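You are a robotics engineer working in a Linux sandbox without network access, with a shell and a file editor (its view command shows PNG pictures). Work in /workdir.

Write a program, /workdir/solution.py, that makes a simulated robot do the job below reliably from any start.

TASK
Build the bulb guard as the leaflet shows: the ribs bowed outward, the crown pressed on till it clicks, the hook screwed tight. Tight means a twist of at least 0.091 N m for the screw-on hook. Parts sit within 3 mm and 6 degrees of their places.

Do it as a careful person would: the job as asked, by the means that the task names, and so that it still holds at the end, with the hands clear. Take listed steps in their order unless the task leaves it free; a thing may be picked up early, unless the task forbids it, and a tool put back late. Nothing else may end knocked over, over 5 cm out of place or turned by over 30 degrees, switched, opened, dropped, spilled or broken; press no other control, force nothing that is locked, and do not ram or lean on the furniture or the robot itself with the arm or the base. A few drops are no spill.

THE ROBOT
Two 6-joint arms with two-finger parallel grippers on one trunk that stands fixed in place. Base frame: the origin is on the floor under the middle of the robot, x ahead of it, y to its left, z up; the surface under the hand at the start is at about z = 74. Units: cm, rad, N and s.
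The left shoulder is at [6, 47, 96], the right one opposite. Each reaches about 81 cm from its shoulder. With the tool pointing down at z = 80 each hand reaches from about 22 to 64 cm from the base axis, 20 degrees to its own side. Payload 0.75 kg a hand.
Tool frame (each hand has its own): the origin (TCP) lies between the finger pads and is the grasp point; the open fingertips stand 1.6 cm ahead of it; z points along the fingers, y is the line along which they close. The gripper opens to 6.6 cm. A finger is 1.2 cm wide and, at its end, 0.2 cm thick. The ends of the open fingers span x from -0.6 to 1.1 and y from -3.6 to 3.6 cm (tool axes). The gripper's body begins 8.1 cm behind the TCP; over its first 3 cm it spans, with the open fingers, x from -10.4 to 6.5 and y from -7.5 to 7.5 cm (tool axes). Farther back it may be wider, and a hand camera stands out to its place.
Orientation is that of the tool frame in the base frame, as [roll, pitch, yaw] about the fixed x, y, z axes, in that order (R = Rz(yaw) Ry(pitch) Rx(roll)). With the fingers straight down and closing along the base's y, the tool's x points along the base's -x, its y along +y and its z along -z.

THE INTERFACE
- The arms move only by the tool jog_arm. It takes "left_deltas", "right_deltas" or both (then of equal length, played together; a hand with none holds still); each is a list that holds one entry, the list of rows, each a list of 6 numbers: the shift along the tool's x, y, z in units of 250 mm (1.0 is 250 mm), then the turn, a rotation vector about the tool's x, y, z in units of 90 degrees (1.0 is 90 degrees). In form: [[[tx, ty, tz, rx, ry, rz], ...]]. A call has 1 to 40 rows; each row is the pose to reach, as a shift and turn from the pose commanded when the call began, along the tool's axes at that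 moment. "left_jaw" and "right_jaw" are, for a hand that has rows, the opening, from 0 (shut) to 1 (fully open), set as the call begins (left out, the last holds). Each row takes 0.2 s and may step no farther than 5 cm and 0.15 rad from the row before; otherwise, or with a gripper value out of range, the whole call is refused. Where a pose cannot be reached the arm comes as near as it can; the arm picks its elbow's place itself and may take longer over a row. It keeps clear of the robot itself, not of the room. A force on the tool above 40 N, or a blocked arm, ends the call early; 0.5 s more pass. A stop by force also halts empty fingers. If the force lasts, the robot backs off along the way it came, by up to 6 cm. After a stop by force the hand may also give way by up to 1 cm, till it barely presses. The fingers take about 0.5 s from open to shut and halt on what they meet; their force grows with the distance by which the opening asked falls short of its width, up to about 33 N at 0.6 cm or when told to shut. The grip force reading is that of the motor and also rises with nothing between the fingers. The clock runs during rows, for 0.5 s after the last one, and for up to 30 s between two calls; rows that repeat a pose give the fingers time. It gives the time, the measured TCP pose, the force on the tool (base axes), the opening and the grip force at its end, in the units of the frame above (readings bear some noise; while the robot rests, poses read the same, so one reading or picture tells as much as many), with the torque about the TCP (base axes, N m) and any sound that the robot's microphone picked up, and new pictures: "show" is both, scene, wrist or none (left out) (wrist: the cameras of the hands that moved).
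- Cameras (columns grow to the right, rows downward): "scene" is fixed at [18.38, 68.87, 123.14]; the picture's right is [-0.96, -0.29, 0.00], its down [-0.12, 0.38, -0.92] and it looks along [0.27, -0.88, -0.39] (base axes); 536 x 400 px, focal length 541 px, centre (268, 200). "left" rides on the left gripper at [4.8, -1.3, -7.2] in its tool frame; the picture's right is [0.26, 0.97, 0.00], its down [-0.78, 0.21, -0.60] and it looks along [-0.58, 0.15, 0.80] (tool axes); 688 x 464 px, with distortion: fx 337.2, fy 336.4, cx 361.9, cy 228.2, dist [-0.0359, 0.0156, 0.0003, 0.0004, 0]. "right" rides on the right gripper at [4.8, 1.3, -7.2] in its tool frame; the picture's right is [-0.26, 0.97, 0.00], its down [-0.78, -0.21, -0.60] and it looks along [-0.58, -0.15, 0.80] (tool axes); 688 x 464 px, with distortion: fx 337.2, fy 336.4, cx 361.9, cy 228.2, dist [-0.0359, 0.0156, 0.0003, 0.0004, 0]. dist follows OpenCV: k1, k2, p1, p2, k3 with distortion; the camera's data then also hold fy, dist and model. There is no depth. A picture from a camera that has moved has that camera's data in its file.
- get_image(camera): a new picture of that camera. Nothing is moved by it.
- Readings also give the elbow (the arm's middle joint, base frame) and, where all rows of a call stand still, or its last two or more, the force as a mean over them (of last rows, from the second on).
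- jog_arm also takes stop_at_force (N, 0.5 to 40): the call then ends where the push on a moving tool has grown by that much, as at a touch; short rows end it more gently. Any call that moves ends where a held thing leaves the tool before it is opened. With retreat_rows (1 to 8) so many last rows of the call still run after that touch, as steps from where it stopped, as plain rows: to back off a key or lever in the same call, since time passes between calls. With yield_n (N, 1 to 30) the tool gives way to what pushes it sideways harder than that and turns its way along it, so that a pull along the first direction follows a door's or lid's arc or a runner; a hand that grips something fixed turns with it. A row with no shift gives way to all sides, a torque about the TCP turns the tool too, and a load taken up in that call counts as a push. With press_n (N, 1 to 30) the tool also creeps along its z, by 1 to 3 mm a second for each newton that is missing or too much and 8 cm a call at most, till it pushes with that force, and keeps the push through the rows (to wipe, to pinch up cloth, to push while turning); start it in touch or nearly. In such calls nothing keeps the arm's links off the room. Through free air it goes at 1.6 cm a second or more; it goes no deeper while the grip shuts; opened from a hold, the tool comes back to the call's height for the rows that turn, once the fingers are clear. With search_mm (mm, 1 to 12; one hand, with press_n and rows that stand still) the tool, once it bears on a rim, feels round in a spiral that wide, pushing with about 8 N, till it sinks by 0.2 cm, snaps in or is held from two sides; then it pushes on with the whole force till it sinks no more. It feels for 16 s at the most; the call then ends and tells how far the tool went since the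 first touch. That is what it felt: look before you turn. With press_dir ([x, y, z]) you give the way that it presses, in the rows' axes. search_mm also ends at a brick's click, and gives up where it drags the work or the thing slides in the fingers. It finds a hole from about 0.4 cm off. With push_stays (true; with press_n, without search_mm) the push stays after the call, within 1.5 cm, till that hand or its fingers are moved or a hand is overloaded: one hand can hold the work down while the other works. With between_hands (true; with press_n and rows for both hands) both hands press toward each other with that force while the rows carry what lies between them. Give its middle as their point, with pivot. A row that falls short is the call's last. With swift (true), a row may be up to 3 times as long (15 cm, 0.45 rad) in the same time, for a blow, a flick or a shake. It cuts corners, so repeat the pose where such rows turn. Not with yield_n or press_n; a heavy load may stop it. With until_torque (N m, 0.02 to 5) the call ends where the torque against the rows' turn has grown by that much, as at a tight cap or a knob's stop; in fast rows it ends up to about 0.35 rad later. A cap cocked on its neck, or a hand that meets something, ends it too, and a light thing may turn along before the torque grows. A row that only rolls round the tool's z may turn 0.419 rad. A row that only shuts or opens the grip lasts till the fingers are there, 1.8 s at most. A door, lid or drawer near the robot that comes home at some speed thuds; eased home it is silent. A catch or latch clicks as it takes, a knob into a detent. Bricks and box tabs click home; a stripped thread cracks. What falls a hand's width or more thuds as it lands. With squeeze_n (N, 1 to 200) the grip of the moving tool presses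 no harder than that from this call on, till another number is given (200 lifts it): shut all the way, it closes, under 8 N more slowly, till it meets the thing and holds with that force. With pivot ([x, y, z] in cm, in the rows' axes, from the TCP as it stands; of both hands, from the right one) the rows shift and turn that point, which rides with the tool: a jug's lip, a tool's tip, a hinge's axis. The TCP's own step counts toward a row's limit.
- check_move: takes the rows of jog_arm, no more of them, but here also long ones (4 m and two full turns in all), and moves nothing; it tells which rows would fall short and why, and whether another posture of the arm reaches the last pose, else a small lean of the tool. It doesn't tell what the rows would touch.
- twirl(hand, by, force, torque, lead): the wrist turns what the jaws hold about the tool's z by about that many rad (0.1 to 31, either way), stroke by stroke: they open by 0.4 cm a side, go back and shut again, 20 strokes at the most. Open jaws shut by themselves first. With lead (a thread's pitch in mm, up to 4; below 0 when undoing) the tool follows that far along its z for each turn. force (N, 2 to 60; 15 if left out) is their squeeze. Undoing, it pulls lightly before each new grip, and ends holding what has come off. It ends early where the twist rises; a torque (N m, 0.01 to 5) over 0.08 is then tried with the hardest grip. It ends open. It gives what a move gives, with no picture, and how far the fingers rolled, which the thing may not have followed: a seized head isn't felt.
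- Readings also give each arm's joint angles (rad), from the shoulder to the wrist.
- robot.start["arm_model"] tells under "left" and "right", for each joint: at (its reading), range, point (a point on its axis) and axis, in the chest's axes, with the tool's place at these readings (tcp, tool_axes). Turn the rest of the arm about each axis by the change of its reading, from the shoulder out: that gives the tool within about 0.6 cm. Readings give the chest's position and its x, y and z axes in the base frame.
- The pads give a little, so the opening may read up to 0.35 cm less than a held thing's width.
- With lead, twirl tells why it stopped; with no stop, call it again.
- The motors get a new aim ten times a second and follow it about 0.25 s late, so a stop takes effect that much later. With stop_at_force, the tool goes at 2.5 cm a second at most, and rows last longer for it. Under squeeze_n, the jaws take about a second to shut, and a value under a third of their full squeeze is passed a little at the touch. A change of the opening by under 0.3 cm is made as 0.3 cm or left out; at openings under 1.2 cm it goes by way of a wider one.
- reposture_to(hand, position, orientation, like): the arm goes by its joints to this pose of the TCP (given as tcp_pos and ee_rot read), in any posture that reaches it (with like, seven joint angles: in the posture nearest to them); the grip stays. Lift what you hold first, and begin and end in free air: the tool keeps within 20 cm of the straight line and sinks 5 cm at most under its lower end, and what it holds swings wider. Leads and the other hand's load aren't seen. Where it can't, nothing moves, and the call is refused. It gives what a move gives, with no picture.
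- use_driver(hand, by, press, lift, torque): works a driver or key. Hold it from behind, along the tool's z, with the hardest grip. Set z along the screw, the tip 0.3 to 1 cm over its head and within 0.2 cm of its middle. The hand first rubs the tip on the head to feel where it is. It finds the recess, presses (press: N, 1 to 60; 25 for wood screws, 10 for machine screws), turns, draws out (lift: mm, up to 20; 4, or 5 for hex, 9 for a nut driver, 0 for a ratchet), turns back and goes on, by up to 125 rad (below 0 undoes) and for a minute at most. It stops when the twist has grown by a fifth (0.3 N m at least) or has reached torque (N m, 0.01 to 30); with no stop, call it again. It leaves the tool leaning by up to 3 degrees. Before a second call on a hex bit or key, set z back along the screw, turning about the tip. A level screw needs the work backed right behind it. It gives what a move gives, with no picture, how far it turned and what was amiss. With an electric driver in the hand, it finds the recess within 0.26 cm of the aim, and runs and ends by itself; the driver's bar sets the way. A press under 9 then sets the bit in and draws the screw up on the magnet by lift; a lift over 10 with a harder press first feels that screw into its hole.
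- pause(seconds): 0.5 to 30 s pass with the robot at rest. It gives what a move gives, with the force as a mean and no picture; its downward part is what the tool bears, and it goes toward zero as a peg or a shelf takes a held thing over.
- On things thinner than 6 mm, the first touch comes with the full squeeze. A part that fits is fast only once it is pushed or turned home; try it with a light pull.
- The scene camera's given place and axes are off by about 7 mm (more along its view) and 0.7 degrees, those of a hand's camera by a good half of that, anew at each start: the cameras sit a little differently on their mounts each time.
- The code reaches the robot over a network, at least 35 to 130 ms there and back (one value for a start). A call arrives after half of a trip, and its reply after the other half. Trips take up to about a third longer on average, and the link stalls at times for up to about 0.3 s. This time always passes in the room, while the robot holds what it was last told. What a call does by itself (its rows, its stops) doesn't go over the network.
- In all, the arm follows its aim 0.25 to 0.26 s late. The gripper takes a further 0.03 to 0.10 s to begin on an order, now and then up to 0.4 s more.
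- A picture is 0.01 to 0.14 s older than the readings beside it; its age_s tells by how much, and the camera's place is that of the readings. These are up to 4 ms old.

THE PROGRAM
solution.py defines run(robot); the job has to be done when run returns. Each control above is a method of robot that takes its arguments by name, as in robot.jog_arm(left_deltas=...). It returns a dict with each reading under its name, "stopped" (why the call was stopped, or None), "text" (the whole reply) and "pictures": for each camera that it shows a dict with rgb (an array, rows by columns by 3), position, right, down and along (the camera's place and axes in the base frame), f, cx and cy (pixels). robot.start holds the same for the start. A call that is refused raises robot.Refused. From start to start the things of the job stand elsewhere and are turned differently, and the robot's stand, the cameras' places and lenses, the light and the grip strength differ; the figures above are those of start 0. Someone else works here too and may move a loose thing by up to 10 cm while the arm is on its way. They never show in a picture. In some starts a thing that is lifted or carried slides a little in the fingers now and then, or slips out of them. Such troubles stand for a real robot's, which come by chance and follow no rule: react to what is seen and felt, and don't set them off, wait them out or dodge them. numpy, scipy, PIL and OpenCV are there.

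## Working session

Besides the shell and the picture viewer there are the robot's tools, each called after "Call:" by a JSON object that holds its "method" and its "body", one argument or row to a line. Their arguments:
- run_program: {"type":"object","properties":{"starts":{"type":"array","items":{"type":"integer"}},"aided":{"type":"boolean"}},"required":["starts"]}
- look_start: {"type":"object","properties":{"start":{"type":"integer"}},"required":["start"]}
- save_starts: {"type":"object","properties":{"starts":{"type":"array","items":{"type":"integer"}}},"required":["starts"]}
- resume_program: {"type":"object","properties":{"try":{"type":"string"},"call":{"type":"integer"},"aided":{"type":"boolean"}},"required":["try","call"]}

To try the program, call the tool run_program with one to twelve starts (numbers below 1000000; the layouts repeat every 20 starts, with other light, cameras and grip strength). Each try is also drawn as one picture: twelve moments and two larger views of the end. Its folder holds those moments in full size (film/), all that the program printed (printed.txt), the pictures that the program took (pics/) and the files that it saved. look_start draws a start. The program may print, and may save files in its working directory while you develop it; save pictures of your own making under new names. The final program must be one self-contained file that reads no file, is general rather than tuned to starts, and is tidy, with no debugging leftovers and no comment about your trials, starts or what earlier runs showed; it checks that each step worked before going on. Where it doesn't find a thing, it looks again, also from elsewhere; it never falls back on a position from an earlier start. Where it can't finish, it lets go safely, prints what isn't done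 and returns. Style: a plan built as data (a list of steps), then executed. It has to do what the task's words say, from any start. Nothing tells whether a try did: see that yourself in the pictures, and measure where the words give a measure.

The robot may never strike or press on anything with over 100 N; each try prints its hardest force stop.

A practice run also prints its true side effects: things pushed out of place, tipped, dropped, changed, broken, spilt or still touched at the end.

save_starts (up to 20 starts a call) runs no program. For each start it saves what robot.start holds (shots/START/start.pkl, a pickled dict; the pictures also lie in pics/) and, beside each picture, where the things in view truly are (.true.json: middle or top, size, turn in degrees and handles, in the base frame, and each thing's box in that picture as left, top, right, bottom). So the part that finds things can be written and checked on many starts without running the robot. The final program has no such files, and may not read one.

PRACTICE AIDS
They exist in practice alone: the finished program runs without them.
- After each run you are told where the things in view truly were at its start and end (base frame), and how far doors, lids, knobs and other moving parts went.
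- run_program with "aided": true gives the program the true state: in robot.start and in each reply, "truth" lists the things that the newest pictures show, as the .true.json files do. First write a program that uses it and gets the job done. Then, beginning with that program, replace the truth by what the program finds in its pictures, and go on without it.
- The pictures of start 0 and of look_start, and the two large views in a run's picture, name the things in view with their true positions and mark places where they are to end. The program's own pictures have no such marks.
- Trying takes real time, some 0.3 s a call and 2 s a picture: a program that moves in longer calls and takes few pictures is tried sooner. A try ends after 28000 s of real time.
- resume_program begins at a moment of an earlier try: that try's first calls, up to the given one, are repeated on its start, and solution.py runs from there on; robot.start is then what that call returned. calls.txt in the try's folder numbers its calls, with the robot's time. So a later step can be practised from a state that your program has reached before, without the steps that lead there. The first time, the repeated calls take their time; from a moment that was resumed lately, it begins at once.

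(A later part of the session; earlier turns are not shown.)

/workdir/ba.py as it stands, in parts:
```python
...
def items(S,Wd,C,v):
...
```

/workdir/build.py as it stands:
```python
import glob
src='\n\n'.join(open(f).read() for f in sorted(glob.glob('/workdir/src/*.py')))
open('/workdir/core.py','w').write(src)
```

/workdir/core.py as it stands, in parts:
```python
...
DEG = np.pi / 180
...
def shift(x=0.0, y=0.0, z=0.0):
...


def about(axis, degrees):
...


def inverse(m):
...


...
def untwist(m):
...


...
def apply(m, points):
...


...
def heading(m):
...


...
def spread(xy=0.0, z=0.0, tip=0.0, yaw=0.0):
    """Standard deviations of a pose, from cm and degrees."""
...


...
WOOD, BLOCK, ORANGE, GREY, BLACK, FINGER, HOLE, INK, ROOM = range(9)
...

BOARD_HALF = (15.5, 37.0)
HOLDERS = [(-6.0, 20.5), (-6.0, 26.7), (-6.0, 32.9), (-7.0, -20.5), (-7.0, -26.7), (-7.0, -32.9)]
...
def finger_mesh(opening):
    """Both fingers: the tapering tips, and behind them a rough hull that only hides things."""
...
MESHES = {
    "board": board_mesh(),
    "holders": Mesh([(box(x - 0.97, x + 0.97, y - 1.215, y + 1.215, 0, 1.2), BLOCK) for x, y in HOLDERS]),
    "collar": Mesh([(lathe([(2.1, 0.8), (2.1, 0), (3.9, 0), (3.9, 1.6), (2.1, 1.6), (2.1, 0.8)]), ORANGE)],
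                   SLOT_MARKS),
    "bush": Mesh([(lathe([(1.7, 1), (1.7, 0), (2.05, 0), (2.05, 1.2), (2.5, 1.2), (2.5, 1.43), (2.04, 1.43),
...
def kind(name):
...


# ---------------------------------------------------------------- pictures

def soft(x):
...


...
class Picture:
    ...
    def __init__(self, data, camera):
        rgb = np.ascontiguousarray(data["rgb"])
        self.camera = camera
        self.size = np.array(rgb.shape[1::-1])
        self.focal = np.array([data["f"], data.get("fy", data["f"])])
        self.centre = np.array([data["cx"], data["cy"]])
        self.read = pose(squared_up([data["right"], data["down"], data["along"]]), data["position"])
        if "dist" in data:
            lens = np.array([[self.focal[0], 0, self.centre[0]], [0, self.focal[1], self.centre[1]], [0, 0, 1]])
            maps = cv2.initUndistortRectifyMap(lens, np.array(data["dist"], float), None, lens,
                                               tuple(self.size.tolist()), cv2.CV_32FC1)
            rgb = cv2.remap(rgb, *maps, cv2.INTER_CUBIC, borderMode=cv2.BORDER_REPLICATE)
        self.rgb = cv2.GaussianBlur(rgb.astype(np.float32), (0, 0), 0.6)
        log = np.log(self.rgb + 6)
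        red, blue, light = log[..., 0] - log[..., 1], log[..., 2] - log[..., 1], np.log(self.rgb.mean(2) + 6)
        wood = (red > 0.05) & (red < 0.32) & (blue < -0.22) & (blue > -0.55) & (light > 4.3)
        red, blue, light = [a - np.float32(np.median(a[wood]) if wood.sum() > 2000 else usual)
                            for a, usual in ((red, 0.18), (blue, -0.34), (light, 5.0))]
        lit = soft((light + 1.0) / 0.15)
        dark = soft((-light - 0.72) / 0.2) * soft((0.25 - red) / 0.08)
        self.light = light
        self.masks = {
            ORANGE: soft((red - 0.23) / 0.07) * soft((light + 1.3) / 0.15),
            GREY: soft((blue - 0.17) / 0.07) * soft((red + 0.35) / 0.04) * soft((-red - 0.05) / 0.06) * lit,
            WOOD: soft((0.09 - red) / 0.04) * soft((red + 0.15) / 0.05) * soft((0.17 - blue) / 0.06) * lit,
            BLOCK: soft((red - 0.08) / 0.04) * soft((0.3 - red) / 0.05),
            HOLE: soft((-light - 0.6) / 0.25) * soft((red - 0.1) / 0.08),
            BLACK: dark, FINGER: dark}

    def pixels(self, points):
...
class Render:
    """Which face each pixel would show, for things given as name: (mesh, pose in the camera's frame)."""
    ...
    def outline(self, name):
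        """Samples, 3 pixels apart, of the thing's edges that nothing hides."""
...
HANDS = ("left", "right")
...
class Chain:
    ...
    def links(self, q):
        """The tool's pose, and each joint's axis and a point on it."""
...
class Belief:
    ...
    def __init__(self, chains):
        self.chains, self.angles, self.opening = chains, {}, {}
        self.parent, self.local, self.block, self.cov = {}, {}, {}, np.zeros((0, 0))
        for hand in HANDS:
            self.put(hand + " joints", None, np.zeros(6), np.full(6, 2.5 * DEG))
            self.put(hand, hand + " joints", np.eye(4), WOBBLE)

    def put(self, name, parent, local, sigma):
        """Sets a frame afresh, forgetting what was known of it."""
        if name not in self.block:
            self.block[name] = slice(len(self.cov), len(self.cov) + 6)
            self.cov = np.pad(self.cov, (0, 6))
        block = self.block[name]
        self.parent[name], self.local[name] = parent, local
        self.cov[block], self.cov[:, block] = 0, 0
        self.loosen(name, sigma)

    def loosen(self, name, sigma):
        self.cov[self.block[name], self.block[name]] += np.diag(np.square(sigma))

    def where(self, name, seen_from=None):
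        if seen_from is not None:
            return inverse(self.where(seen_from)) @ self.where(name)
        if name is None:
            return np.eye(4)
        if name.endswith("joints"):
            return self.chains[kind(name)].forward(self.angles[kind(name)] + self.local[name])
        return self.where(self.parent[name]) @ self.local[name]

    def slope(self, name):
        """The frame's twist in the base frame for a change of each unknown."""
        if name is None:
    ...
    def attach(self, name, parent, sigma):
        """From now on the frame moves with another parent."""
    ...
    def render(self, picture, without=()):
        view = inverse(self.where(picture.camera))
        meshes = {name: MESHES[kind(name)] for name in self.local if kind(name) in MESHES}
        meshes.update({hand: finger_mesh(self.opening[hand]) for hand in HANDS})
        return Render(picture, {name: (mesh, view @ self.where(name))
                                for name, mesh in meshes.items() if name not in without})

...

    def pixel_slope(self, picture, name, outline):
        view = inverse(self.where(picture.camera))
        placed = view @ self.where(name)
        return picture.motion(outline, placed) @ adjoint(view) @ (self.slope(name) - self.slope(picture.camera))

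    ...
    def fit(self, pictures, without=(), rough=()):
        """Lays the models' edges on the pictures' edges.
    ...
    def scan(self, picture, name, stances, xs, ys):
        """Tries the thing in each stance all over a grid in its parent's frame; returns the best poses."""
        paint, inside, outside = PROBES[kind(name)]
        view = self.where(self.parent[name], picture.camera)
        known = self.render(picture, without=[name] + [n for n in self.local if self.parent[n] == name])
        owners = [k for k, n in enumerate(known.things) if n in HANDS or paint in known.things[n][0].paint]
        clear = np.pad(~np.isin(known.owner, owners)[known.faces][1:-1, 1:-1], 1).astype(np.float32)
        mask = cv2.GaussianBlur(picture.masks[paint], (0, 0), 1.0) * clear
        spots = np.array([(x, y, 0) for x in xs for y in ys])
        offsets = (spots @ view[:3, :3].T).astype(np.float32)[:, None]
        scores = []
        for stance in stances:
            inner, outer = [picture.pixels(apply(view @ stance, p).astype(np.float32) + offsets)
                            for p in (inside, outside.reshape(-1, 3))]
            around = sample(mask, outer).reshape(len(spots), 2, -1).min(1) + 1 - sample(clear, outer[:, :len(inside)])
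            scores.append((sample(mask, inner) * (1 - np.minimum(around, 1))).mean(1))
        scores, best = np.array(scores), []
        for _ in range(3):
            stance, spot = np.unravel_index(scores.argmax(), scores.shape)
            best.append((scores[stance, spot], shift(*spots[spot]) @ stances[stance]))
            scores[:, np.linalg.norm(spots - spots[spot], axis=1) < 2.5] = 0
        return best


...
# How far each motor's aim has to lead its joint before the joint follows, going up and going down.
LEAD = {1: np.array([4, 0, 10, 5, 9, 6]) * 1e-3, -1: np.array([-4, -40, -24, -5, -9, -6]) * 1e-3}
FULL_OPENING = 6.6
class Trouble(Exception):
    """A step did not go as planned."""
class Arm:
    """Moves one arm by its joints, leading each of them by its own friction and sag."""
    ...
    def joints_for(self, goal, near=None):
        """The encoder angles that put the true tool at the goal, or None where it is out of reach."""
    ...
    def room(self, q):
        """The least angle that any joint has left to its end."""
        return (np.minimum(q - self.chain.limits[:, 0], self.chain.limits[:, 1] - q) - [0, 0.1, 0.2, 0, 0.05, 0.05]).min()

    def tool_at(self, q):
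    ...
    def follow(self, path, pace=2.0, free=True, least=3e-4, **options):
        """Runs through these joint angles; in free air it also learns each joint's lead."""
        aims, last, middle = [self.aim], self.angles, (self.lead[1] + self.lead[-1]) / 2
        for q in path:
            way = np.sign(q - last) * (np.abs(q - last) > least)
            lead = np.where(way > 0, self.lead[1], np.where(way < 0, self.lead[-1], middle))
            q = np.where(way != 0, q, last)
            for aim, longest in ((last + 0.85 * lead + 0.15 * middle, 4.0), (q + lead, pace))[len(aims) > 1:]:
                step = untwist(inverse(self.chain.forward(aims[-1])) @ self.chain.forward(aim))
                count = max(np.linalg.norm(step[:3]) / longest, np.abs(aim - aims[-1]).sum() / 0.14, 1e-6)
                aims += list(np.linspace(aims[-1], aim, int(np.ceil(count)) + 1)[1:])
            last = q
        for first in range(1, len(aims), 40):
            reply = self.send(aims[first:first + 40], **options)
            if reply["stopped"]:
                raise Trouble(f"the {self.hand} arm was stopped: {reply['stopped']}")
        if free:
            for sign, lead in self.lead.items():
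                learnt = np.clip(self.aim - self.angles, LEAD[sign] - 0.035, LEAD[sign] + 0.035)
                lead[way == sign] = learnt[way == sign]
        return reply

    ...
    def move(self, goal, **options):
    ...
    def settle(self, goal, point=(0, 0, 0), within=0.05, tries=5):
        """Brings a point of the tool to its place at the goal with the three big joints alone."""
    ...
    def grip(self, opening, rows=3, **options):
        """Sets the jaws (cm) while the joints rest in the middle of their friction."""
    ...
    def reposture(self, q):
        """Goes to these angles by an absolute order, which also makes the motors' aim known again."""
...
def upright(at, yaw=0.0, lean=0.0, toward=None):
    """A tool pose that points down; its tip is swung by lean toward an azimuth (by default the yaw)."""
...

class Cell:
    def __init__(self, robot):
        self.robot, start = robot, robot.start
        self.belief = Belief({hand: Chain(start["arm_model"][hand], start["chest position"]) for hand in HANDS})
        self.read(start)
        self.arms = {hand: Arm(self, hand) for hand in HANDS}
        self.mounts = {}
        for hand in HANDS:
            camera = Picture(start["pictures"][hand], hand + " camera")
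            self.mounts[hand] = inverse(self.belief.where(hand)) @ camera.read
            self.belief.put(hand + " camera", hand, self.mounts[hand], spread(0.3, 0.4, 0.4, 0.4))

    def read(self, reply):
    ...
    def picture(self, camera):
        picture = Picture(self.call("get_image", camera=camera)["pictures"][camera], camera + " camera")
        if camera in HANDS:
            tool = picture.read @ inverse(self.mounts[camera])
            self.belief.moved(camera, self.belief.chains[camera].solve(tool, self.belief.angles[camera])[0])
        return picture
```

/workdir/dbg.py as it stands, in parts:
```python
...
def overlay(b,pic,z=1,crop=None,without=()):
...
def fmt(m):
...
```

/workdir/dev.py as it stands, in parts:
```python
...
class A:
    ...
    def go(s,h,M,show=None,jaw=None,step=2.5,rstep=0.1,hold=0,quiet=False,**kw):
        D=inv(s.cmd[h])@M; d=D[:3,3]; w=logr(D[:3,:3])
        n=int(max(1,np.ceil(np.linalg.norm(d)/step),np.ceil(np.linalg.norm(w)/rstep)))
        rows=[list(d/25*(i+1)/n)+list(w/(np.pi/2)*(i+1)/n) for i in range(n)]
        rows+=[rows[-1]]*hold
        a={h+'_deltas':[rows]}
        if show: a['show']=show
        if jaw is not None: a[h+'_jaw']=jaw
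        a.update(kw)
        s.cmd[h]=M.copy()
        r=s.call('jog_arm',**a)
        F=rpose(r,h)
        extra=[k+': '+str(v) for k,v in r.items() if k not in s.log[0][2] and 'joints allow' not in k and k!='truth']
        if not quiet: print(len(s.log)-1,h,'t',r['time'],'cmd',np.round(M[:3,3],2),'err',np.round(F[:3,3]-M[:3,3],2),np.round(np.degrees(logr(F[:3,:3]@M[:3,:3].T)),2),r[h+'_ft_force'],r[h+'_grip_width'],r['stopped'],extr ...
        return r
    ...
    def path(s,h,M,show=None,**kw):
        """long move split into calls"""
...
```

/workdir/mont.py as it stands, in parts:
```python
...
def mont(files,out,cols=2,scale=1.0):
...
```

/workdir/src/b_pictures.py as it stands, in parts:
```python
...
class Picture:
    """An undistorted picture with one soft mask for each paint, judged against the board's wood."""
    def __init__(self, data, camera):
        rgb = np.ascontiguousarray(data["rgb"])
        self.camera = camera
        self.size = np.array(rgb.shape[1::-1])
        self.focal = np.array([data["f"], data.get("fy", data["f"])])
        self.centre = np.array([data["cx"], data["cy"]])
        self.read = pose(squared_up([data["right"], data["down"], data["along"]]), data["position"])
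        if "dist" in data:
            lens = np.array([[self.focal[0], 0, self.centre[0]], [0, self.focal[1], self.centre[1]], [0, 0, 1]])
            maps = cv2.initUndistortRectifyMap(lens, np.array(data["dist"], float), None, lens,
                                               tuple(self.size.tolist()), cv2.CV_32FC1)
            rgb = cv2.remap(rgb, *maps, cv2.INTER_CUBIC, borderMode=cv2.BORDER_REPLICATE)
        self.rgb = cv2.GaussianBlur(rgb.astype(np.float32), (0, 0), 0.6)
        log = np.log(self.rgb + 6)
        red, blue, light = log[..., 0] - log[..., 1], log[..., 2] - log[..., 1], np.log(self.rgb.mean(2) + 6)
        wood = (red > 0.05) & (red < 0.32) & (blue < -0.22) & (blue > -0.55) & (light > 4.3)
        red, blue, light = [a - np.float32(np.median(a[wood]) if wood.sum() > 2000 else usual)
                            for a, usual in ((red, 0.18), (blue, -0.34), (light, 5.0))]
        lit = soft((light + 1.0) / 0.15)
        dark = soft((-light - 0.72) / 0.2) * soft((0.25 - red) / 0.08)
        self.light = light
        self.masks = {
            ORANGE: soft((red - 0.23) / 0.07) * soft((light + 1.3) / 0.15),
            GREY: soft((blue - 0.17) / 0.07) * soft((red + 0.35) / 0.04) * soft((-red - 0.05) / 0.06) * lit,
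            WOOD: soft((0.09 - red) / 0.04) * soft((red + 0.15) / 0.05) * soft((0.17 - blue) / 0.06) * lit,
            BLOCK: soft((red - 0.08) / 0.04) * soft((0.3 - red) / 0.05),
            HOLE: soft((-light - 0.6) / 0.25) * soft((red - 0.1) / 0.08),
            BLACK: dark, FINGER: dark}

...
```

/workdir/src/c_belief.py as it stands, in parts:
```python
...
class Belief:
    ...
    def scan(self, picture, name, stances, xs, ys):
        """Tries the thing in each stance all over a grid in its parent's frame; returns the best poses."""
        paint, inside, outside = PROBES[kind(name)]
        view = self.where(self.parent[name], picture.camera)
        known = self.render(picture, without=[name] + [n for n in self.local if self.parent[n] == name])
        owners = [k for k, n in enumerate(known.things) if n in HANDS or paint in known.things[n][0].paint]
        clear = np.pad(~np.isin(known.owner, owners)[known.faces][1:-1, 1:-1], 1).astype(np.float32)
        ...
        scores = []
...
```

View /workdir/my/a.png

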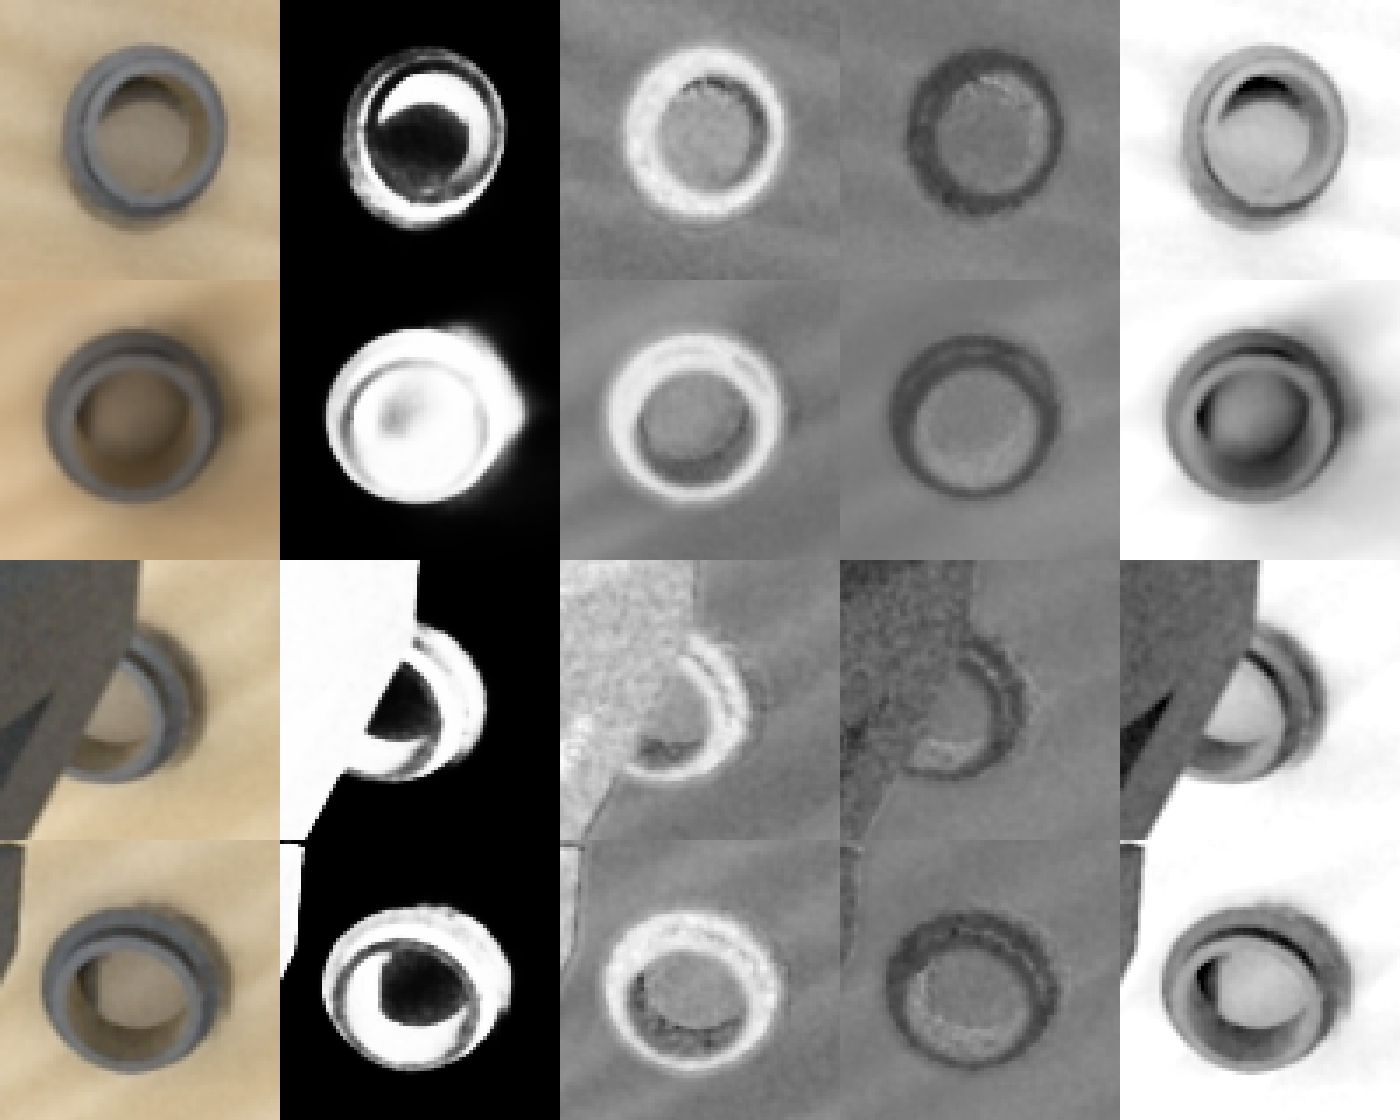

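```bash
cd /workdir && python3 - <<'E'
s=open('src/b_pictures.py').read()
s=s.replace('''dark = soft((-light - 0.72) / 0.2) * soft((0.25 - red) / 0.08)''','''dark = soft((2 * np.maximum(blue - 0.05, 0) - light - 0.95) / 0.25) * soft((0.25 - red) / 0.08)''')
open('src/b_pictures.py','w').write(s)
s=open('src/c_belief.py').read()
s=s.replace('''        self.parent, self.local, self.block, self.cov = {}, {}, {}, np.zeros((0, 0))
''','''        self.parent, self.local, self.block, self.cov = {}, {}, {}, np.zeros((0, 0))
        self.missing = set()
''')
s=s.replace('''        self.loosen(name, sigma)

    def loosen''','''        self.loosen(name, sigma)
        self.missing.discard(name)

    def snapshot(self):
        return dict(self.parent), dict(self.local), dict(self.block), self.cov.copy(), set(self.missing)

    def restore(self, snapshot):
        self.parent, self.local, self.block, self.cov, self.missing = [part.copy() for part in snapshot]

    def things(self):
        return [name for name in self.local if kind(name) in MESHES and name not in self.missing]

    def rides_on(self, name, carrier):
        return name is not None and (name == carrier or self.rides_on(self.parent[name], carrier))

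    def loosen''')
s=s.replace("meshes = {name: MESHES[kind(name)] for name in self.local if kind(name) in MESHES}","meshes = {name: MESHES[kind(name)] for name in self.things()}")
s=s.replace("without=[name] + [n for n in self.local if self.parent[n] == name])","without=[n for n in self.local if self.rides_on(n, name)])")
open('src/c_belief.py','w').write(s)
s=open('src/d_arm.py').read()
s=s.replace('''        """The least angle that any joint has left to its end."""
        return (np.minimum(q - self.chain.limits[:, 0], self.chain.limits[:, 1] - q) - [0, 0.1, 0.2, 0, 0.05, 0.05]).min()''','''        """How much reach is left (cm), or the like for the joint that is nearest to its end."""
        points = self.chain.links(q)[2]
        stretch = np.linalg.norm(points[[2, 4]] - points[[1, 2]], axis=1).sum() - np.linalg.norm(points[4] - points[1])
        ends = np.minimum(q - self.chain.limits[:, 0], self.chain.limits[:, 1] - q)
        return min(stretch - 0.5, 10 * (ends.min() - 0.06), 10 * (abs(q[4]) - 0.15))''')
s=s.replace('''lead[way == sign] = learnt[way == sign]''','''lead[way == sign] += LEARNING[way == sign] * (learnt - lead)[way == sign]''')
s=s.replace('''LEAD = {1: np.array([4, 0, 10, 5, 9, 6]) * 1e-3, -1: np.array([-4, -40, -24, -5, -9, -6]) * 1e-3}''','''LEAD = {1: np.array([3, -1, -1, 2, 8, 3]) * 1e-3, -1: np.array([-3, -36, -13, -2, -7, -3]) * 1e-3}
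LEARNING = np.array([0.6, 0.7, 0.4, 0.5, 0.4, 0.5])''')
open('src/d_arm.py','w').write(s)
s=open('src/e_cell.py').read()
s+='''
    def look(self, *cameras):
        """Updates the belief from new pictures; returns for each thing in view whether it is as believed."""
        self.pictures = [self.picture(camera) for camera in cameras]
        belief = self.belief
        for name in belief.things():
            belief.loosen(name, self.restlessness.get(name, spread()))
        before = belief.snapshot()
        seen = belief.fit(self.pictures)
        if agreement(seen) < 0.7:
            plain = belief.snapshot()
            belief.restore(before)
            standing = [name for name in belief.things() if belief.rides_on(name, "board")]
            again = belief.fit(self.pictures, rough=[(standing, 40)])
            if agreement(again) > agreement(seen):
                seen = again
            else:
                belief.restore(plain)
        astray = [name for name, (share, count) in seen.items() if share < 0.45 and count >= 12]
        if astray:
            belief.restore(before)
            seen.update(belief.fit(self.pictures, without=astray))
        self.seen = seen
        return {name: share >= 0.45 for name, (share, count) in seen.items() if count >= 12}

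    def spot(self, name):
        """Searches the newest picture for a part that stands anywhere on the board."""
        belief, picture = self.belief, self.pictures[0]
        belief.put(name, "board", np.eye(4), spread())
        belief.missing.add(name)
        before = belief.snapshot()
        grid = [np.arange(-half, half, 0.4) for half in BOARD_HALF]
        for score, place in belief.scan(picture, name, [np.eye(4)], *grid):
            best = (0.7, None)
            for yaw in TURNS.get(name, [0]) if score > 0.3 else []:
                belief.put(name, "board", place @ about("z", yaw), spread(0.5, yaw=15 * (name in TURNS)))
                share, count = belief.fit([picture], rough=[([name], 10)]).get(name, (0, 0))
                if share > best[0] and count >= 0.6 * belief.unhidden(picture, name):
                    best = (share, belief.snapshot())
                belief.restore(before)
            if best[1]:
                belief.restore(best[1])
                return True
        return False

    def obstacles(self, hand, ignore=()):
        belief = self.belief
        names = [name for name in belief.things() if name != "board" and name not in ignore]
        held = [name for name in names if belief.rides_on(name, hand)]
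        points = [apply(belief.where(name), MESHES[kind(name)].cloud) for name in names if name not in held]
        points.append(apply(belief.where("board"), LEAFLET))
        points += [apply(belief.where(other), HAND_CLOUD) for other in HANDS if other != hand]
        load = [apply(belief.where(name, hand), MESHES[kind(name)].cloud[::2]) for name in held]
        return Obstacles(np.vstack(points), belief.where("board")[2, 3], np.vstack(load + [np.zeros((0, 3))]))

    def travel(self, hand, goal, opening=None, pace=2.5):
        """Takes a hand through free air, around whatever stands in the way."""
        arm, room = self.arms[hand], self.obstacles(hand)
        start, end = arm.angles, arm.joints_for(goal)
        if end is None:
            raise Trouble(f"the {hand} arm cannot reach {np.round(goal[:3, 3])}")
        width = max(arm.opening, opening or 0)
        enough = min(2.5, *[0.85 * room.clearance(arm.tool_at(q), width) for q in (start, end)])
        best = (-np.inf, None)
        for offset, stations in DETOURS:
            guesses = [start + t * (end - start) for t in stations]
            way = [start] + [arm.joints_for(shift(*offset) @ arm.tool_at(q), q) for q in guesses] + [end]
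            if any(q is None for q in way):
                continue
            least = np.inf
            for q in np.vstack([np.linspace(a, b, int(np.abs(b - a) @ [40, 40, 30, 15, 20, 5]) + 2)[1:]
                                for a, b in zip(way, way[1:])]):
                least = min(least, room.clearance(arm.tool_at(q), width))
                if least <= best[0]:
                    break
            else:
                best = (least, way[1:])
            if best[0] >= enough:
                break
        if best[0] < min(0.6, enough):
            raise Trouble(f"the {hand} hand has no free way to {np.round(goal[:3, 3])}")
        return arm.follow(best[1], pace=pace, opening=opening)
'''
s=s.replace('''class Cell:''','''TURNS = {"collar": (0, 20, 40), "hook": range(0, 360, 45)}
LEAFLET = np.array(list(itertools.product([0], np.arange(-36, 37, 2.0), np.arange(0, 29, 2.0))))
LEAFLET[:, 0] = 18.5 + 0.4 * LEAFLET[:, 2]
HAND_BOXES = np.array([[[-4.0, -7.5, -16], [4.0, 7.5, -8.1]], [[-10.4, -3.5, -16], [6.5, 3.5, -8.1]],
                       [[3.0, -3.3, -10], [6.8, 3.3, -6.5]], [[-4.0, -4.0, -24], [4.0, 4.0, -16]]])
HAND_CLOUD = np.vstack([list(itertools.product(*np.linspace(low, high, 6).T)) for low, high in HAND_BOXES]
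                       + [finger_mesh(FULL_OPENING).cloud[::6]])
DETOURS = [((0, 0, 0), ())] + sorted(
    (((out * np.cos(a), out * np.sin(a), up), stations) for up in (0, 3, 7, 12, 18) for out in (0, 4, 8, 14)
     for a in np.arange(8 if out else 1) * np.pi / 4 for stations in ((0.5,), (0, 1), (0,), (1,))
     if up or out), key=lambda detour: np.linalg.norm(np.multiply(detour[0], (1.5, 1.5, 1))))


def agreement(seen):
    """How well the things other than the fingers were found, on the whole."""
    shares = np.array([(share, np.sqrt(count)) for name, (share, count) in seen.items() if name not in HANDS])
    return np.average(shares[:, 0], weights=shares[:, 1]) if len(shares) else 0.0


class Obstacles:
    def __init__(self, points, floor, load):
        self.points, self.floor, self.load = points, floor, load
        self.tree = cKDTree(points)

    def for_body(self, tool):
        points = apply(inverse(tool), self.points)[:, None]
        outside = np.maximum(np.maximum(HAND_BOXES[:, 0] - points, points - HAND_BOXES[:, 1]), 0)
        return min(np.sqrt((outside**2).sum(2).min()), apply(tool, HAND_CLOUD[:648])[:, 2].min() - self.floor)

    def for_fingers(self, tool, opening):
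        x, y, z = apply(inverse(tool), self.points).T
        back, across = np.clip(TIP[2] - z, 0, 7), np.abs(y) - opening / 2
        outside = [np.maximum(-0.14 - 0.355 * back - x, x - 0.86 - 0.196 * back),
                   np.maximum(0.08 * back - across, across - 0.2 - 0.42 * back), np.maximum(z - TIP[2], -8.1 - z)]
        return np.linalg.norm(np.maximum(outside, 0), axis=0).min()

    def clearance(self, tool, opening):
        load = apply(tool, np.vstack([self.load, TIP]))
        return min(self.for_body(tool), self.for_fingers(tool, opening), self.tree.query(load)[0].min(),
                   load[:, 2].min() - self.floor)


class Cell:''')
s=s.replace('''        self.mounts = {}
''','''        self.mounts, self.restlessness, self.pictures, self.seen = {}, {}, [], {}
''')
open('src/e_cell.py','w').write(s)
s=open('src/a_geometry.py').read()
s=s.replace('''BOARD_HALF =''','''TIP = np.array([0.36, 0.0, 1.68])  # midway between the fingertips, in the tool frame
BOARD_HALF =''')
open('src/a_geometry.py','w').write(s)
s=open('src/c_belief.py').read()
s=s.replace('''    def pixel_slope(''','''    def unhidden(self, picture, name):
        """How many outline samples the thing would have with nothing before it."""
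        alone = Render(picture, {name: (MESHES[kind(name)], self.where(name, picture.camera))})
        return max(12, np.sum(~alone.outline(name)["plain"]))

    def pixel_slope(''')
open('src/c_belief.py','w').write(s)
E
cat > src/f_job.py <<'E'
# ---------------------------------------------------------------- handling parts

SIDE = {"left": 1, "right": -1}
LOOSE = ("collar", "crown", "hoop", "bush", "hook")
RIBS = [f"rib {k + 1}" for k in range(6)]
IN_HAND = spread(0.02, 0.03, 0.3, 0.3)
FREE = np.inf


def pinch(at, yaw, lean=0.0):
    """The tool pose with the fingertips at this point, leaning about the line along which they close."""
    return upright(at, yaw, lean) @ shift(*-TIP)


class Worker(Cell):
    def rest(self, hand):
        self.travel(hand, upright((24, 30 * SIDE[hand], self.belief.where("board")[2, 3] + 26), -25 * SIDE[hand]))

    def survey(self):
        """Finds the jig board, and with it how each arm's readings differ from the truth."""
        belief = self.belief
        for hand, arm in self.arms.items():
            arm.reposture(arm.joints_for(upright((30, 24 * SIDE[hand], 109))))
        for hand, arm in self.arms.items():
            arm.follow([arm.joints_for(upright((37, 22 * SIDE[hand], 107), 0, -20))], pace=3, opening=FULL_OPENING)
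            picture = self.picture(hand)
            belief.fit([picture], without=belief.things(), rough=[([hand], 30)])
            if hand == "left":
                belief.put("board", None, np.eye(4), spread())
                stances = [shift(z=76) @ about("z", yaw) for yaw in range(-15, 16, 3)]
                place = belief.scan(picture, "board", stances, np.arange(30, 62.0), np.arange(-25, 26.0))[0][1]
                belief.put("board", None, place, spread(4, 1, 0, 5))
                belief.put("holders", "board", np.eye(4), spread())
                for name, (x, y) in zip(RIBS, HOLDERS):
                    belief.put(name, "board", shift(x, y) @ about("y", 3.2), spread(0.03, 0.02, 1, 1))
            if agreement(belief.fit([picture], rough=[(belief.things(), 50)])) < 0.6:
                raise Trouble("the jig board was not found")
        for hand, y in (("left", 12), ("right", -12), ("left", 22), ("right", -22), ("left", 2), ("right", -2)):
            self.view(hand, apply(belief.where("board"), (0, y, 0)), 34)
            self.look(hand)
            for name in LOOSE:
                if name not in belief.things():
                    self.spot(name)
            self.rest(hand)
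            if hand == "right" and all(name in belief.things() for name in LOOSE):
                return
        raise Trouble("parts are missing")

    def view(self, hand, target, distance, steeps=(80, 65, 50), sides=(0, 30, -30, 60, -60)):
        """Brings a hand's camera to where it sees this point ahead of its fingertips."""
        arm, room = self.arms[hand], self.obstacles(hand)
        aim = self.mounts[hand] @ about("x", 17)
        outward = np.arctan2(*(target - arm.chain.points[0])[1::-1]) / DEG
        for steep, side in itertools.product(steeps, sides):
            camera = shift(*target) @ about("z", outward + side - 90) @ about("x", -90 - steep) @ shift(z=-distance)
            goal = camera @ about("z", 180) @ inverse(aim)
            if arm.joints_for(goal) is not None and room.clearance(goal, arm.opening) > 3:
                return self.travel(hand, goal)
        raise Trouble(f"the {hand} camera cannot see {np.round(target)}")

    def best_grip(self, hand, name, grips, goals, opening):
        """Of these grips (tool poses), the one that suits both the part where it is and one of its goals."""
        arm, room, here = self.arms[hand], self.obstacles(hand, [name]), self.belief.where(name)

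        def worth(tool):
            q = arm.joints_for(shift(z=2.5) @ tool)
            if q is None:
                return -np.inf
            body = min(room.for_body(shift(z=z) @ tool) for z in (0, 3))
            fingers = room.for_fingers(tool, opening)
            if body < 0.8 or fingers < 0.15:
                return -np.inf
            return min(body, 4) + 3 * min(fingers, 1) + min(arm.room(q), 2.5) - 0.3 * abs(q[5])

        ranked = sorted(((worth(tool) - cost, k) for k, (tool, cost) in enumerate(grips)), reverse=True)
        best = (-np.inf, None, None)
        for at_start, k in ranked:
            if at_start + 9.5 <= best[0] or np.isinf(at_start):
                break
            for goal in goals:
                total = at_start + worth(goal @ inverse(here) @ grips[k][0])
                if total > best[0]:
                    best = (total, inverse(here) @ grips[k][0], goal)
        if best[1] is None:
            raise Trouble(f"the {hand} hand has no grip on the {name}")
        return best[1:]

    def pick(self, hand, name, grip, width, opening, hover=5.0):
        """Takes a part with the tool at this pose in the part's frame."""
        arm, belief = self.arms[hand], self.belief
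        for height in (hover, 2.4, 0.0):
            goal = shift(z=height) @ belief.where(name) @ grip
            if height == hover:
                while arm.joints_for(goal) is None and goal[2, 3] > (belief.where(name) @ grip)[2, 3] + 2.5:
                    goal = shift(z=-1) @ goal
                self.travel(hand, goal, opening)
            else:
                arm.move(goal, pace=1.0)
                arm.settle(goal, TIP, 0.15, 3)
            if not self.look(hand).get(name, height == 0):
                raise Trouble(f"the {name} is not where it was")
        arm.settle(belief.where(name) @ grip, TIP, 0.15, 3)
        arm.grip(0.0, rows=5)
        if abs(arm.opening - width + 0.12) > 0.3:
            raise Trouble(f"the {hand} hand did not get the {name}")
        belief.attach(name, hand, spread(0.15, 0.05, 2, 2))
        self.restlessness[name] = IN_HAND
E
python3 build.py
cat > dev2.py <<'E'
import sys,pickle,os,json
from dbg import *
import core
np.set_printoptions(precision=2,suppress=True,linewidth=200)
def make(base):
  class Dev(base):
    n=0; keep=True; verbose=True
    def call(s,control,**a):
        s.n+=1
        r=base.call(s,control,**a)
        if r.get('truth'): s.truth=r['truth']
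        extra={k:v for k,v in r.items() if not k.startswith(('left_','right_','chest')) and k not in('stopped','text','time','pictures','taken','truth') and 'joints allow' not in k}
        if extra or r['stopped']: print('   call',s.n,control,r['stopped'],str(extra)[:300])
        return r
    def look(s,*c,**k):
        pre=pickle.dumps(s.belief)
        r=base.look(s,*c,**k)
        if s.keep:
            for p in s.pictures: cv2.imwrite('o%04d_%s.jpg'%(s.n,p.camera[0]),overlay(s.belief,p,2))
        if s.verbose: print('look',s.n,c,' '.join('%s:%.0f/%d'%(n.replace(' ',''),v[0]*100,v[1]) for n,v in s.seen.items() if v[0]<0.8 and v[1]>=12))
        return r
    def mark(s,tag):
        s.call('pause',seconds=0.5)
        robot,pics=s.robot,s.pictures; s.robot=None; s.pictures=[]
        d=dict(s.__dict__); arms=d.pop('arms'); d['arms']={h:{k:v for k,v in a.__dict__.items() if k!='cell'} for h,a in arms.items()}
        pickle.dump(d,open('mark_%s.pkl'%tag,'wb')); s.robot=robot; s.pictures=pics
        print('MARK',tag,s.n)
    @classmethod
    def load(cls,robot,path):
        s=cls.__new__(cls); d=pickle.load(open(path,'rb')); arms=d.pop('arms'); s.__dict__.update(d); s.robot=robot; s.arms={}
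        for h,v in arms.items():
            a=Arm.__new__(Arm); a.__dict__.update(v); a.cell=s; s.arms[h]=a
        s.read(robot.start); return s
    def true(s,*names):
        s.call('get_image',camera='scene')
        for t in s.truth['things'] if isinstance(s.truth,dict) else s.truth:
            if any(n in t['name'] for n in names): print('  true',t['name'],t['centre'],t['yaw'],t['tilt'],t['foot_top_z'])
  return Dev
E
cat > solution.py <<'E'
import sys; sys.path.insert(0,'/workdir')
from dev2 import *
def run(robot):
    w=make(Worker)(robot); b=w.belief
    w.survey(); print({n:fmt(b.local[n]) for n in LOOSE+('board',)}); w.mark('survey')
    c=b.where('collar'); site=shift(32.5,0.5,c[2,3])@about('z',30)
    grips=[(pinch(c[:3,3]+apply(about('z',yaw),(0,3.0*s,0.45)),yaw,lean),abs(lean)/15) for yaw in range(-180,180,20) for s in(1,-1) for lean in(0,15,30,-15,-30)]
    g,goal=w.best_grip('left','collar',grips,[site@about('z',60*k) for k in range(6)],3.6)
    print(fmt(g),fmt(goal))
    w.pick('left','collar',g,1.8,3.6); a=w.arms['left']; print(a.opening,w.reply['left_grip_force'])
    a.move(shift(z=3)@a.tool); w.look('left'); print(fmt(b.where('collar')))
    w.travel('left',shift(z=2.5)@goal@b.where('left','collar')); w.look('left'); print(fmt(inverse(goal)@b.where('collar')))
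    a.move(shift(z=.6)@goal@b.where('left','collar'),pace=1); w.look('left'); print(fmt(inverse(goal)@b.where('collar')))
    a.move(shift(z=-.15)@goal@b.where('left','collar'),pace=.5,free=False); w.look('left'); print(fmt(inverse(goal)@b.where('collar')))
    a.grip(3.2); x=untwist(b.where('collar','board')); b.put('collar','board',shift(*x[:2])@about('z',heading(b.where('collar','board'))),spread(.2,0,0,3)); w.restlessness['collar']=spread(.02,0,0,.3)
    a.move(shift(z=5)@a.tool); w.look('left'); print(fmt(inverse(goal)@b.where('collar'))); w.mark('collar')
E
```

```text
(no output)
```

Call:
{"method": "run_program", "body": {
  "starts": [2]
}}

```text
start 2: the program crashed; ended at 86 s after 24 calls; force stops 0; side effects: none; picture: runs/010_start2/film.png
truly, at the start (base frame, cm): guard collar middle [43.1, -0.6, 76.9], turned -92.0 degrees; holder bush middle [36.0, 12.6, 77.3], turned -92.0 degrees; curved guard rib middle [39.4, 20.0, 82.9], turned -2.0 degrees; curved guard rib middle [39.6, 26.2, 82.9], turned -2.0 degrees; curved guard rib middle [39.8, 32.4, 82.9], turned -2.0 degrees; curved guard rib middle [37.2, -21.0, 82.9], turned -2.0 degrees; curved guard rib middle [37.0, -27.2, 82.9], turned -2.0 degrees; curved guard rib middle [36.9, -33.4, 82.9], turned -2.0 degrees; guard hoop middle [51.1, 18.1, 76.8], turned -92.0 degrees; guard crown middle [51.1, -17.9, 77.7], turned -92.0 degrees; screw-on hook middle [35.7, -13.0, 78.9], turned -92.0 degrees; bulb guard jig board middle [43.1, -0.6, 75.6], turned -92.0 degrees; bulb guard leaflet middle [73.3, 5.2, 87.3], turned -93.0 degrees
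truly, at the end (base frame, cm): guard collar middle [43.1, -0.6, 76.9], turned -92.0 degrees; holder bush middle [36.0, 12.6, 77.3], turned -92.0 degrees; curved guard rib middle [39.4, 20.0, 82.9], turned -2.0 degrees; curved guard rib middle [37.2, -21.0, 82.9], turned -2.0 degrees; curved guard rib middle [37.0, -27.2, 82.9], turned -2.0 degrees; curved guard rib middle [36.9, -33.4, 82.9], turned -2.0 degrees; guard hoop middle [51.1, 18.1, 76.8], turned -92.0 degrees; guard crown middle [51.1, -17.9, 77.7], turned -92.0 degrees; screw-on hook middle [35.7, -13.0, 78.9], turned -92.0 degrees; bulb guard jig board middle [43.1, -0.6, 75.6], turned -92.0 degrees
look 8 ('left',) 
look 11 ('right',) 
look 14 ('left',) holders:75/55 rib1:70/33
look 17 ('right',) holders:69/48 rib4:69/48 hoop:79/81
look 20 ('left',) 
look 23 ('right',) holders:77/30 rib1:74/57 rib2:63/43 rib3:35/34
Traceback (most recent call last):
  File "solution.py", line 5, in run
    w.survey(); print({n:fmt(b.local[n]) for n in LOOSE+('board',)}); w.mark('survey')
    ~~~~~~~~^^
  File "/workdir/core.py", line 992, in survey
    raise Trouble("parts are missing")
core.Trouble: parts are missing
```

```bash
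cd /workdir && python3 mont.py my/a.png 3 0.4 runs/010_start2/o*.jpg
```

```text
(no output)
```

View /workdir/my/a.png

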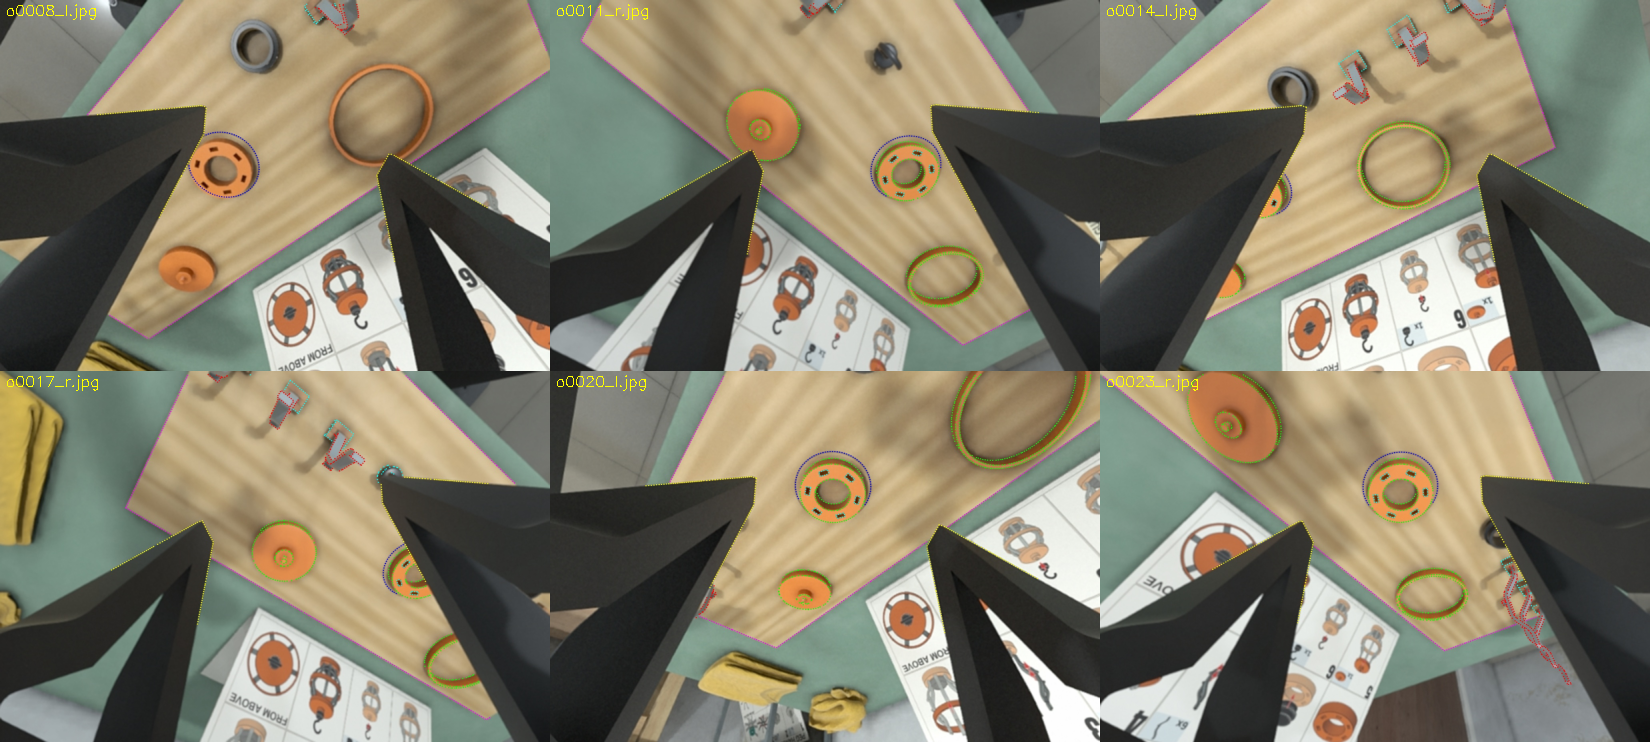

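```bash
cd /workdir && python3 - <<'E'
s=open('src/b_pictures.py').read()
s=s.replace('''        self.light = light
''','''        grey = soft((blue - 0.17) / 0.07) * soft((red + 0.35) / 0.04) * soft((-red - 0.05) / 0.06) * lit
        self.light = light
''')
s=s.replace('''            GREY: soft((blue - 0.17) / 0.07) * soft((red + 0.35) / 0.04) * soft((-red - 0.05) / 0.06) * lit,
''','')
s=s.replace("BLACK: dark, FINGER: dark}","GREY: grey, BLACK: np.maximum(dark, grey), FINGER: dark}")
open('src/b_pictures.py','w').write(s)
s=open('src/c_belief.py').read()
s=s.replace("if n in HANDS or paint in known.things[n][0].paint]","if n != \"board\"]")
open('src/c_belief.py','w').write(s)
s=open('dev2.py').read()
s=s.replace('''        pre=pickle.dumps(s.belief)
        r=base.look(s,*c,**k)
        if s.keep:
''','''        s.raw=[]
        r=base.look(s,*c,**k)
        if s.keep:
            pickle.dump((s.pre,s.raw,s.restlessness,s.belief),open('l%04d.pkl'%s.n,'wb'))
''')
s=s.replace('''        if r.get('truth')''','''        if control=='get_image': s.raw=getattr(s,'raw',[])[-1:]+[(a['camera'],r['pictures'][a['camera']])]
        if r.get('truth')''')
s=s.replace('''    def look(s''','''    def picture(s,c):
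        p=base.picture(s,c); s.pre=pickle.dumps(s.belief); return p
    def look(s''')
s=s.replace("s.robot=None; s.pictures=[]","s.robot=None; s.pictures=[]; s.raw=[]")
s+='''
def replay(path,base=None):
    """a worker that stands just before a logged look"""
    pre,raw,rest,post=pickle.load(open(path,'rb'))
    base=base or Worker
    w=base.__new__(base); w.belief=pickle.loads(pre); w.restlessness=rest; w.post=post; w.cams=[c for c,_ in raw]
    pics={c:Picture(p,c+' camera') for c,p in raw}; w.picture=lambda c:pics[c]; w.pictures=list(pics.values())
    return w
'''
open('dev2.py','w').write(s)
E
python3 build.py
```

```text
(no output)
```

Call:
{"method": "run_program", "body": {
  "starts": [2]
}}

```text
start 2: the program crashed; ended at 82 s after 24 calls; force stops 0; side effects: none; picture: runs/011_start2/film.png
truly, at the start (base frame, cm): guard collar middle [43.1, -0.6, 76.9], turned -92.0 degrees; holder bush middle [36.0, 12.6, 77.3], turned -92.0 degrees; curved guard rib middle [39.4, 20.0, 82.9], turned -2.0 degrees; curved guard rib middle [39.6, 26.2, 82.9], turned -2.0 degrees; curved guard rib middle [39.8, 32.4, 82.9], turned -2.0 degrees; curved guard rib middle [37.2, -21.0, 82.9], turned -2.0 degrees; curved guard rib middle [37.0, -27.2, 82.9], turned -2.0 degrees; curved guard rib middle [36.9, -33.4, 82.9], turned -2.0 degrees; guard hoop middle [51.1, 18.1, 76.8], turned -92.0 degrees; guard crown middle [51.1, -17.9, 77.7], turned -92.0 degrees; screw-on hook middle [35.7, -13.0, 78.9], turned -92.0 degrees; bulb guard jig board middle [43.1, -0.6, 75.6], turned -92.0 degrees; bulb guard leaflet middle [73.3, 5.2, 87.3], turned -93.0 degrees
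truly, at the end (base frame, cm): guard collar middle [43.1, -0.6, 76.9], turned -92.0 degrees; holder bush middle [36.0, 12.6, 77.3], turned -92.0 degrees; curved guard rib middle [39.4, 20.0, 82.9], turned -2.0 degrees; curved guard rib middle [37.2, -21.0, 82.9], turned -2.0 degrees; curved guard rib middle [37.0, -27.2, 82.9], turned -2.0 degrees; curved guard rib middle [36.9, -33.4, 82.9], turned -2.0 degrees; guard hoop middle [51.1, 18.1, 76.8], turned -92.0 degrees; guard crown middle [51.1, -17.9, 77.7], turned -92.0 degrees; screw-on hook middle [35.7, -13.0, 78.9], turned -92.0 degrees; bulb guard jig board middle [43.1, -0.6, 75.6], turned -92.0 degrees
look 8 ('left',) 
look 11 ('right',) rib4:54/13
look 14 ('left',) rib1:78/32 hook:0/40
look 17 ('right',) holders:61/46 rib4:75/40
look 20 ('left',) 
look 23 ('right',) rib2:64/45 rib3:38/26
Traceback (most recent call last):
  File "solution.py", line 5, in run
    w.survey(); print({n:fmt(b.local[n]) for n in LOOSE+('board',)}); w.mark('survey')
    ~~~~~~~~^^
  File "/workdir/core.py", line 992, in survey
    raise Trouble("parts are missing")
core.Trouble: parts are missing
```

```bash
cd /workdir && cat > t4.py <<'E'
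from dev2 import *
from mont import mont
out=[]
for f in('l0008','l0014'):
    w=replay(f'runs/011_start2/{f}.pkl'); w.look(*w.cams[-1:]); b=w.belief;p=w.pictures[0]=w.picture(w.cams[-1])
    b.put('bush','board',np.eye(4),spread())
    grid = [np.arange(-half, half, 0.4) for half in BOARD_HALF]
    print([(round(float(s),2),m[:2,3]) for s,m in b.scan(p,'bush',[np.eye(4)],*grid)])
    b.put('bush','board',shift(-7.5,13),spread(.3)); x,y=p.pixels(b.where('bush',p.camera)[:3,3]).astype(int)
    cr=(x-50,max(y-50,0),100,100)
    out.append(overlay(b,p,4,cr,without=['bush']));out.append(overlay(b,p,4,cr))
    print(b.fit([p])['bush'],b.unhidden(p,'bush'),fmt(b.local['bush']));out.append(overlay(b,p,4,cr))
    out.append(cv2.resize(np.repeat((p.masks[BLACK][cr[1]:cr[1]+100,cr[0]:cr[0]+100,None]*255).astype(np.uint8),3,2),None,fx=4,fy=4))
mont(out,'my/a.png',4,1)
E
python3 t4.py
```

```text
[(0.95, array([-7.5, 13. ])), (0.24, array([15.3, 23.4])), (0.24, array([-9.1, 11. ]))]
(np.float64(0.6730769230769231), 104) 104 [-7.51 12.97 0.00 | 0.0 0.0 0.0]
[(0.58, array([-7.5, 13.8])), (0.3, array([-6.3, 16.2])), (0.23, array([-15.5,  -5.8]))]
(np.float64(0.6296296296296297), 54) 92 [-7.52 12.97 0.00 | 0.0 0.0 0.0]
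```

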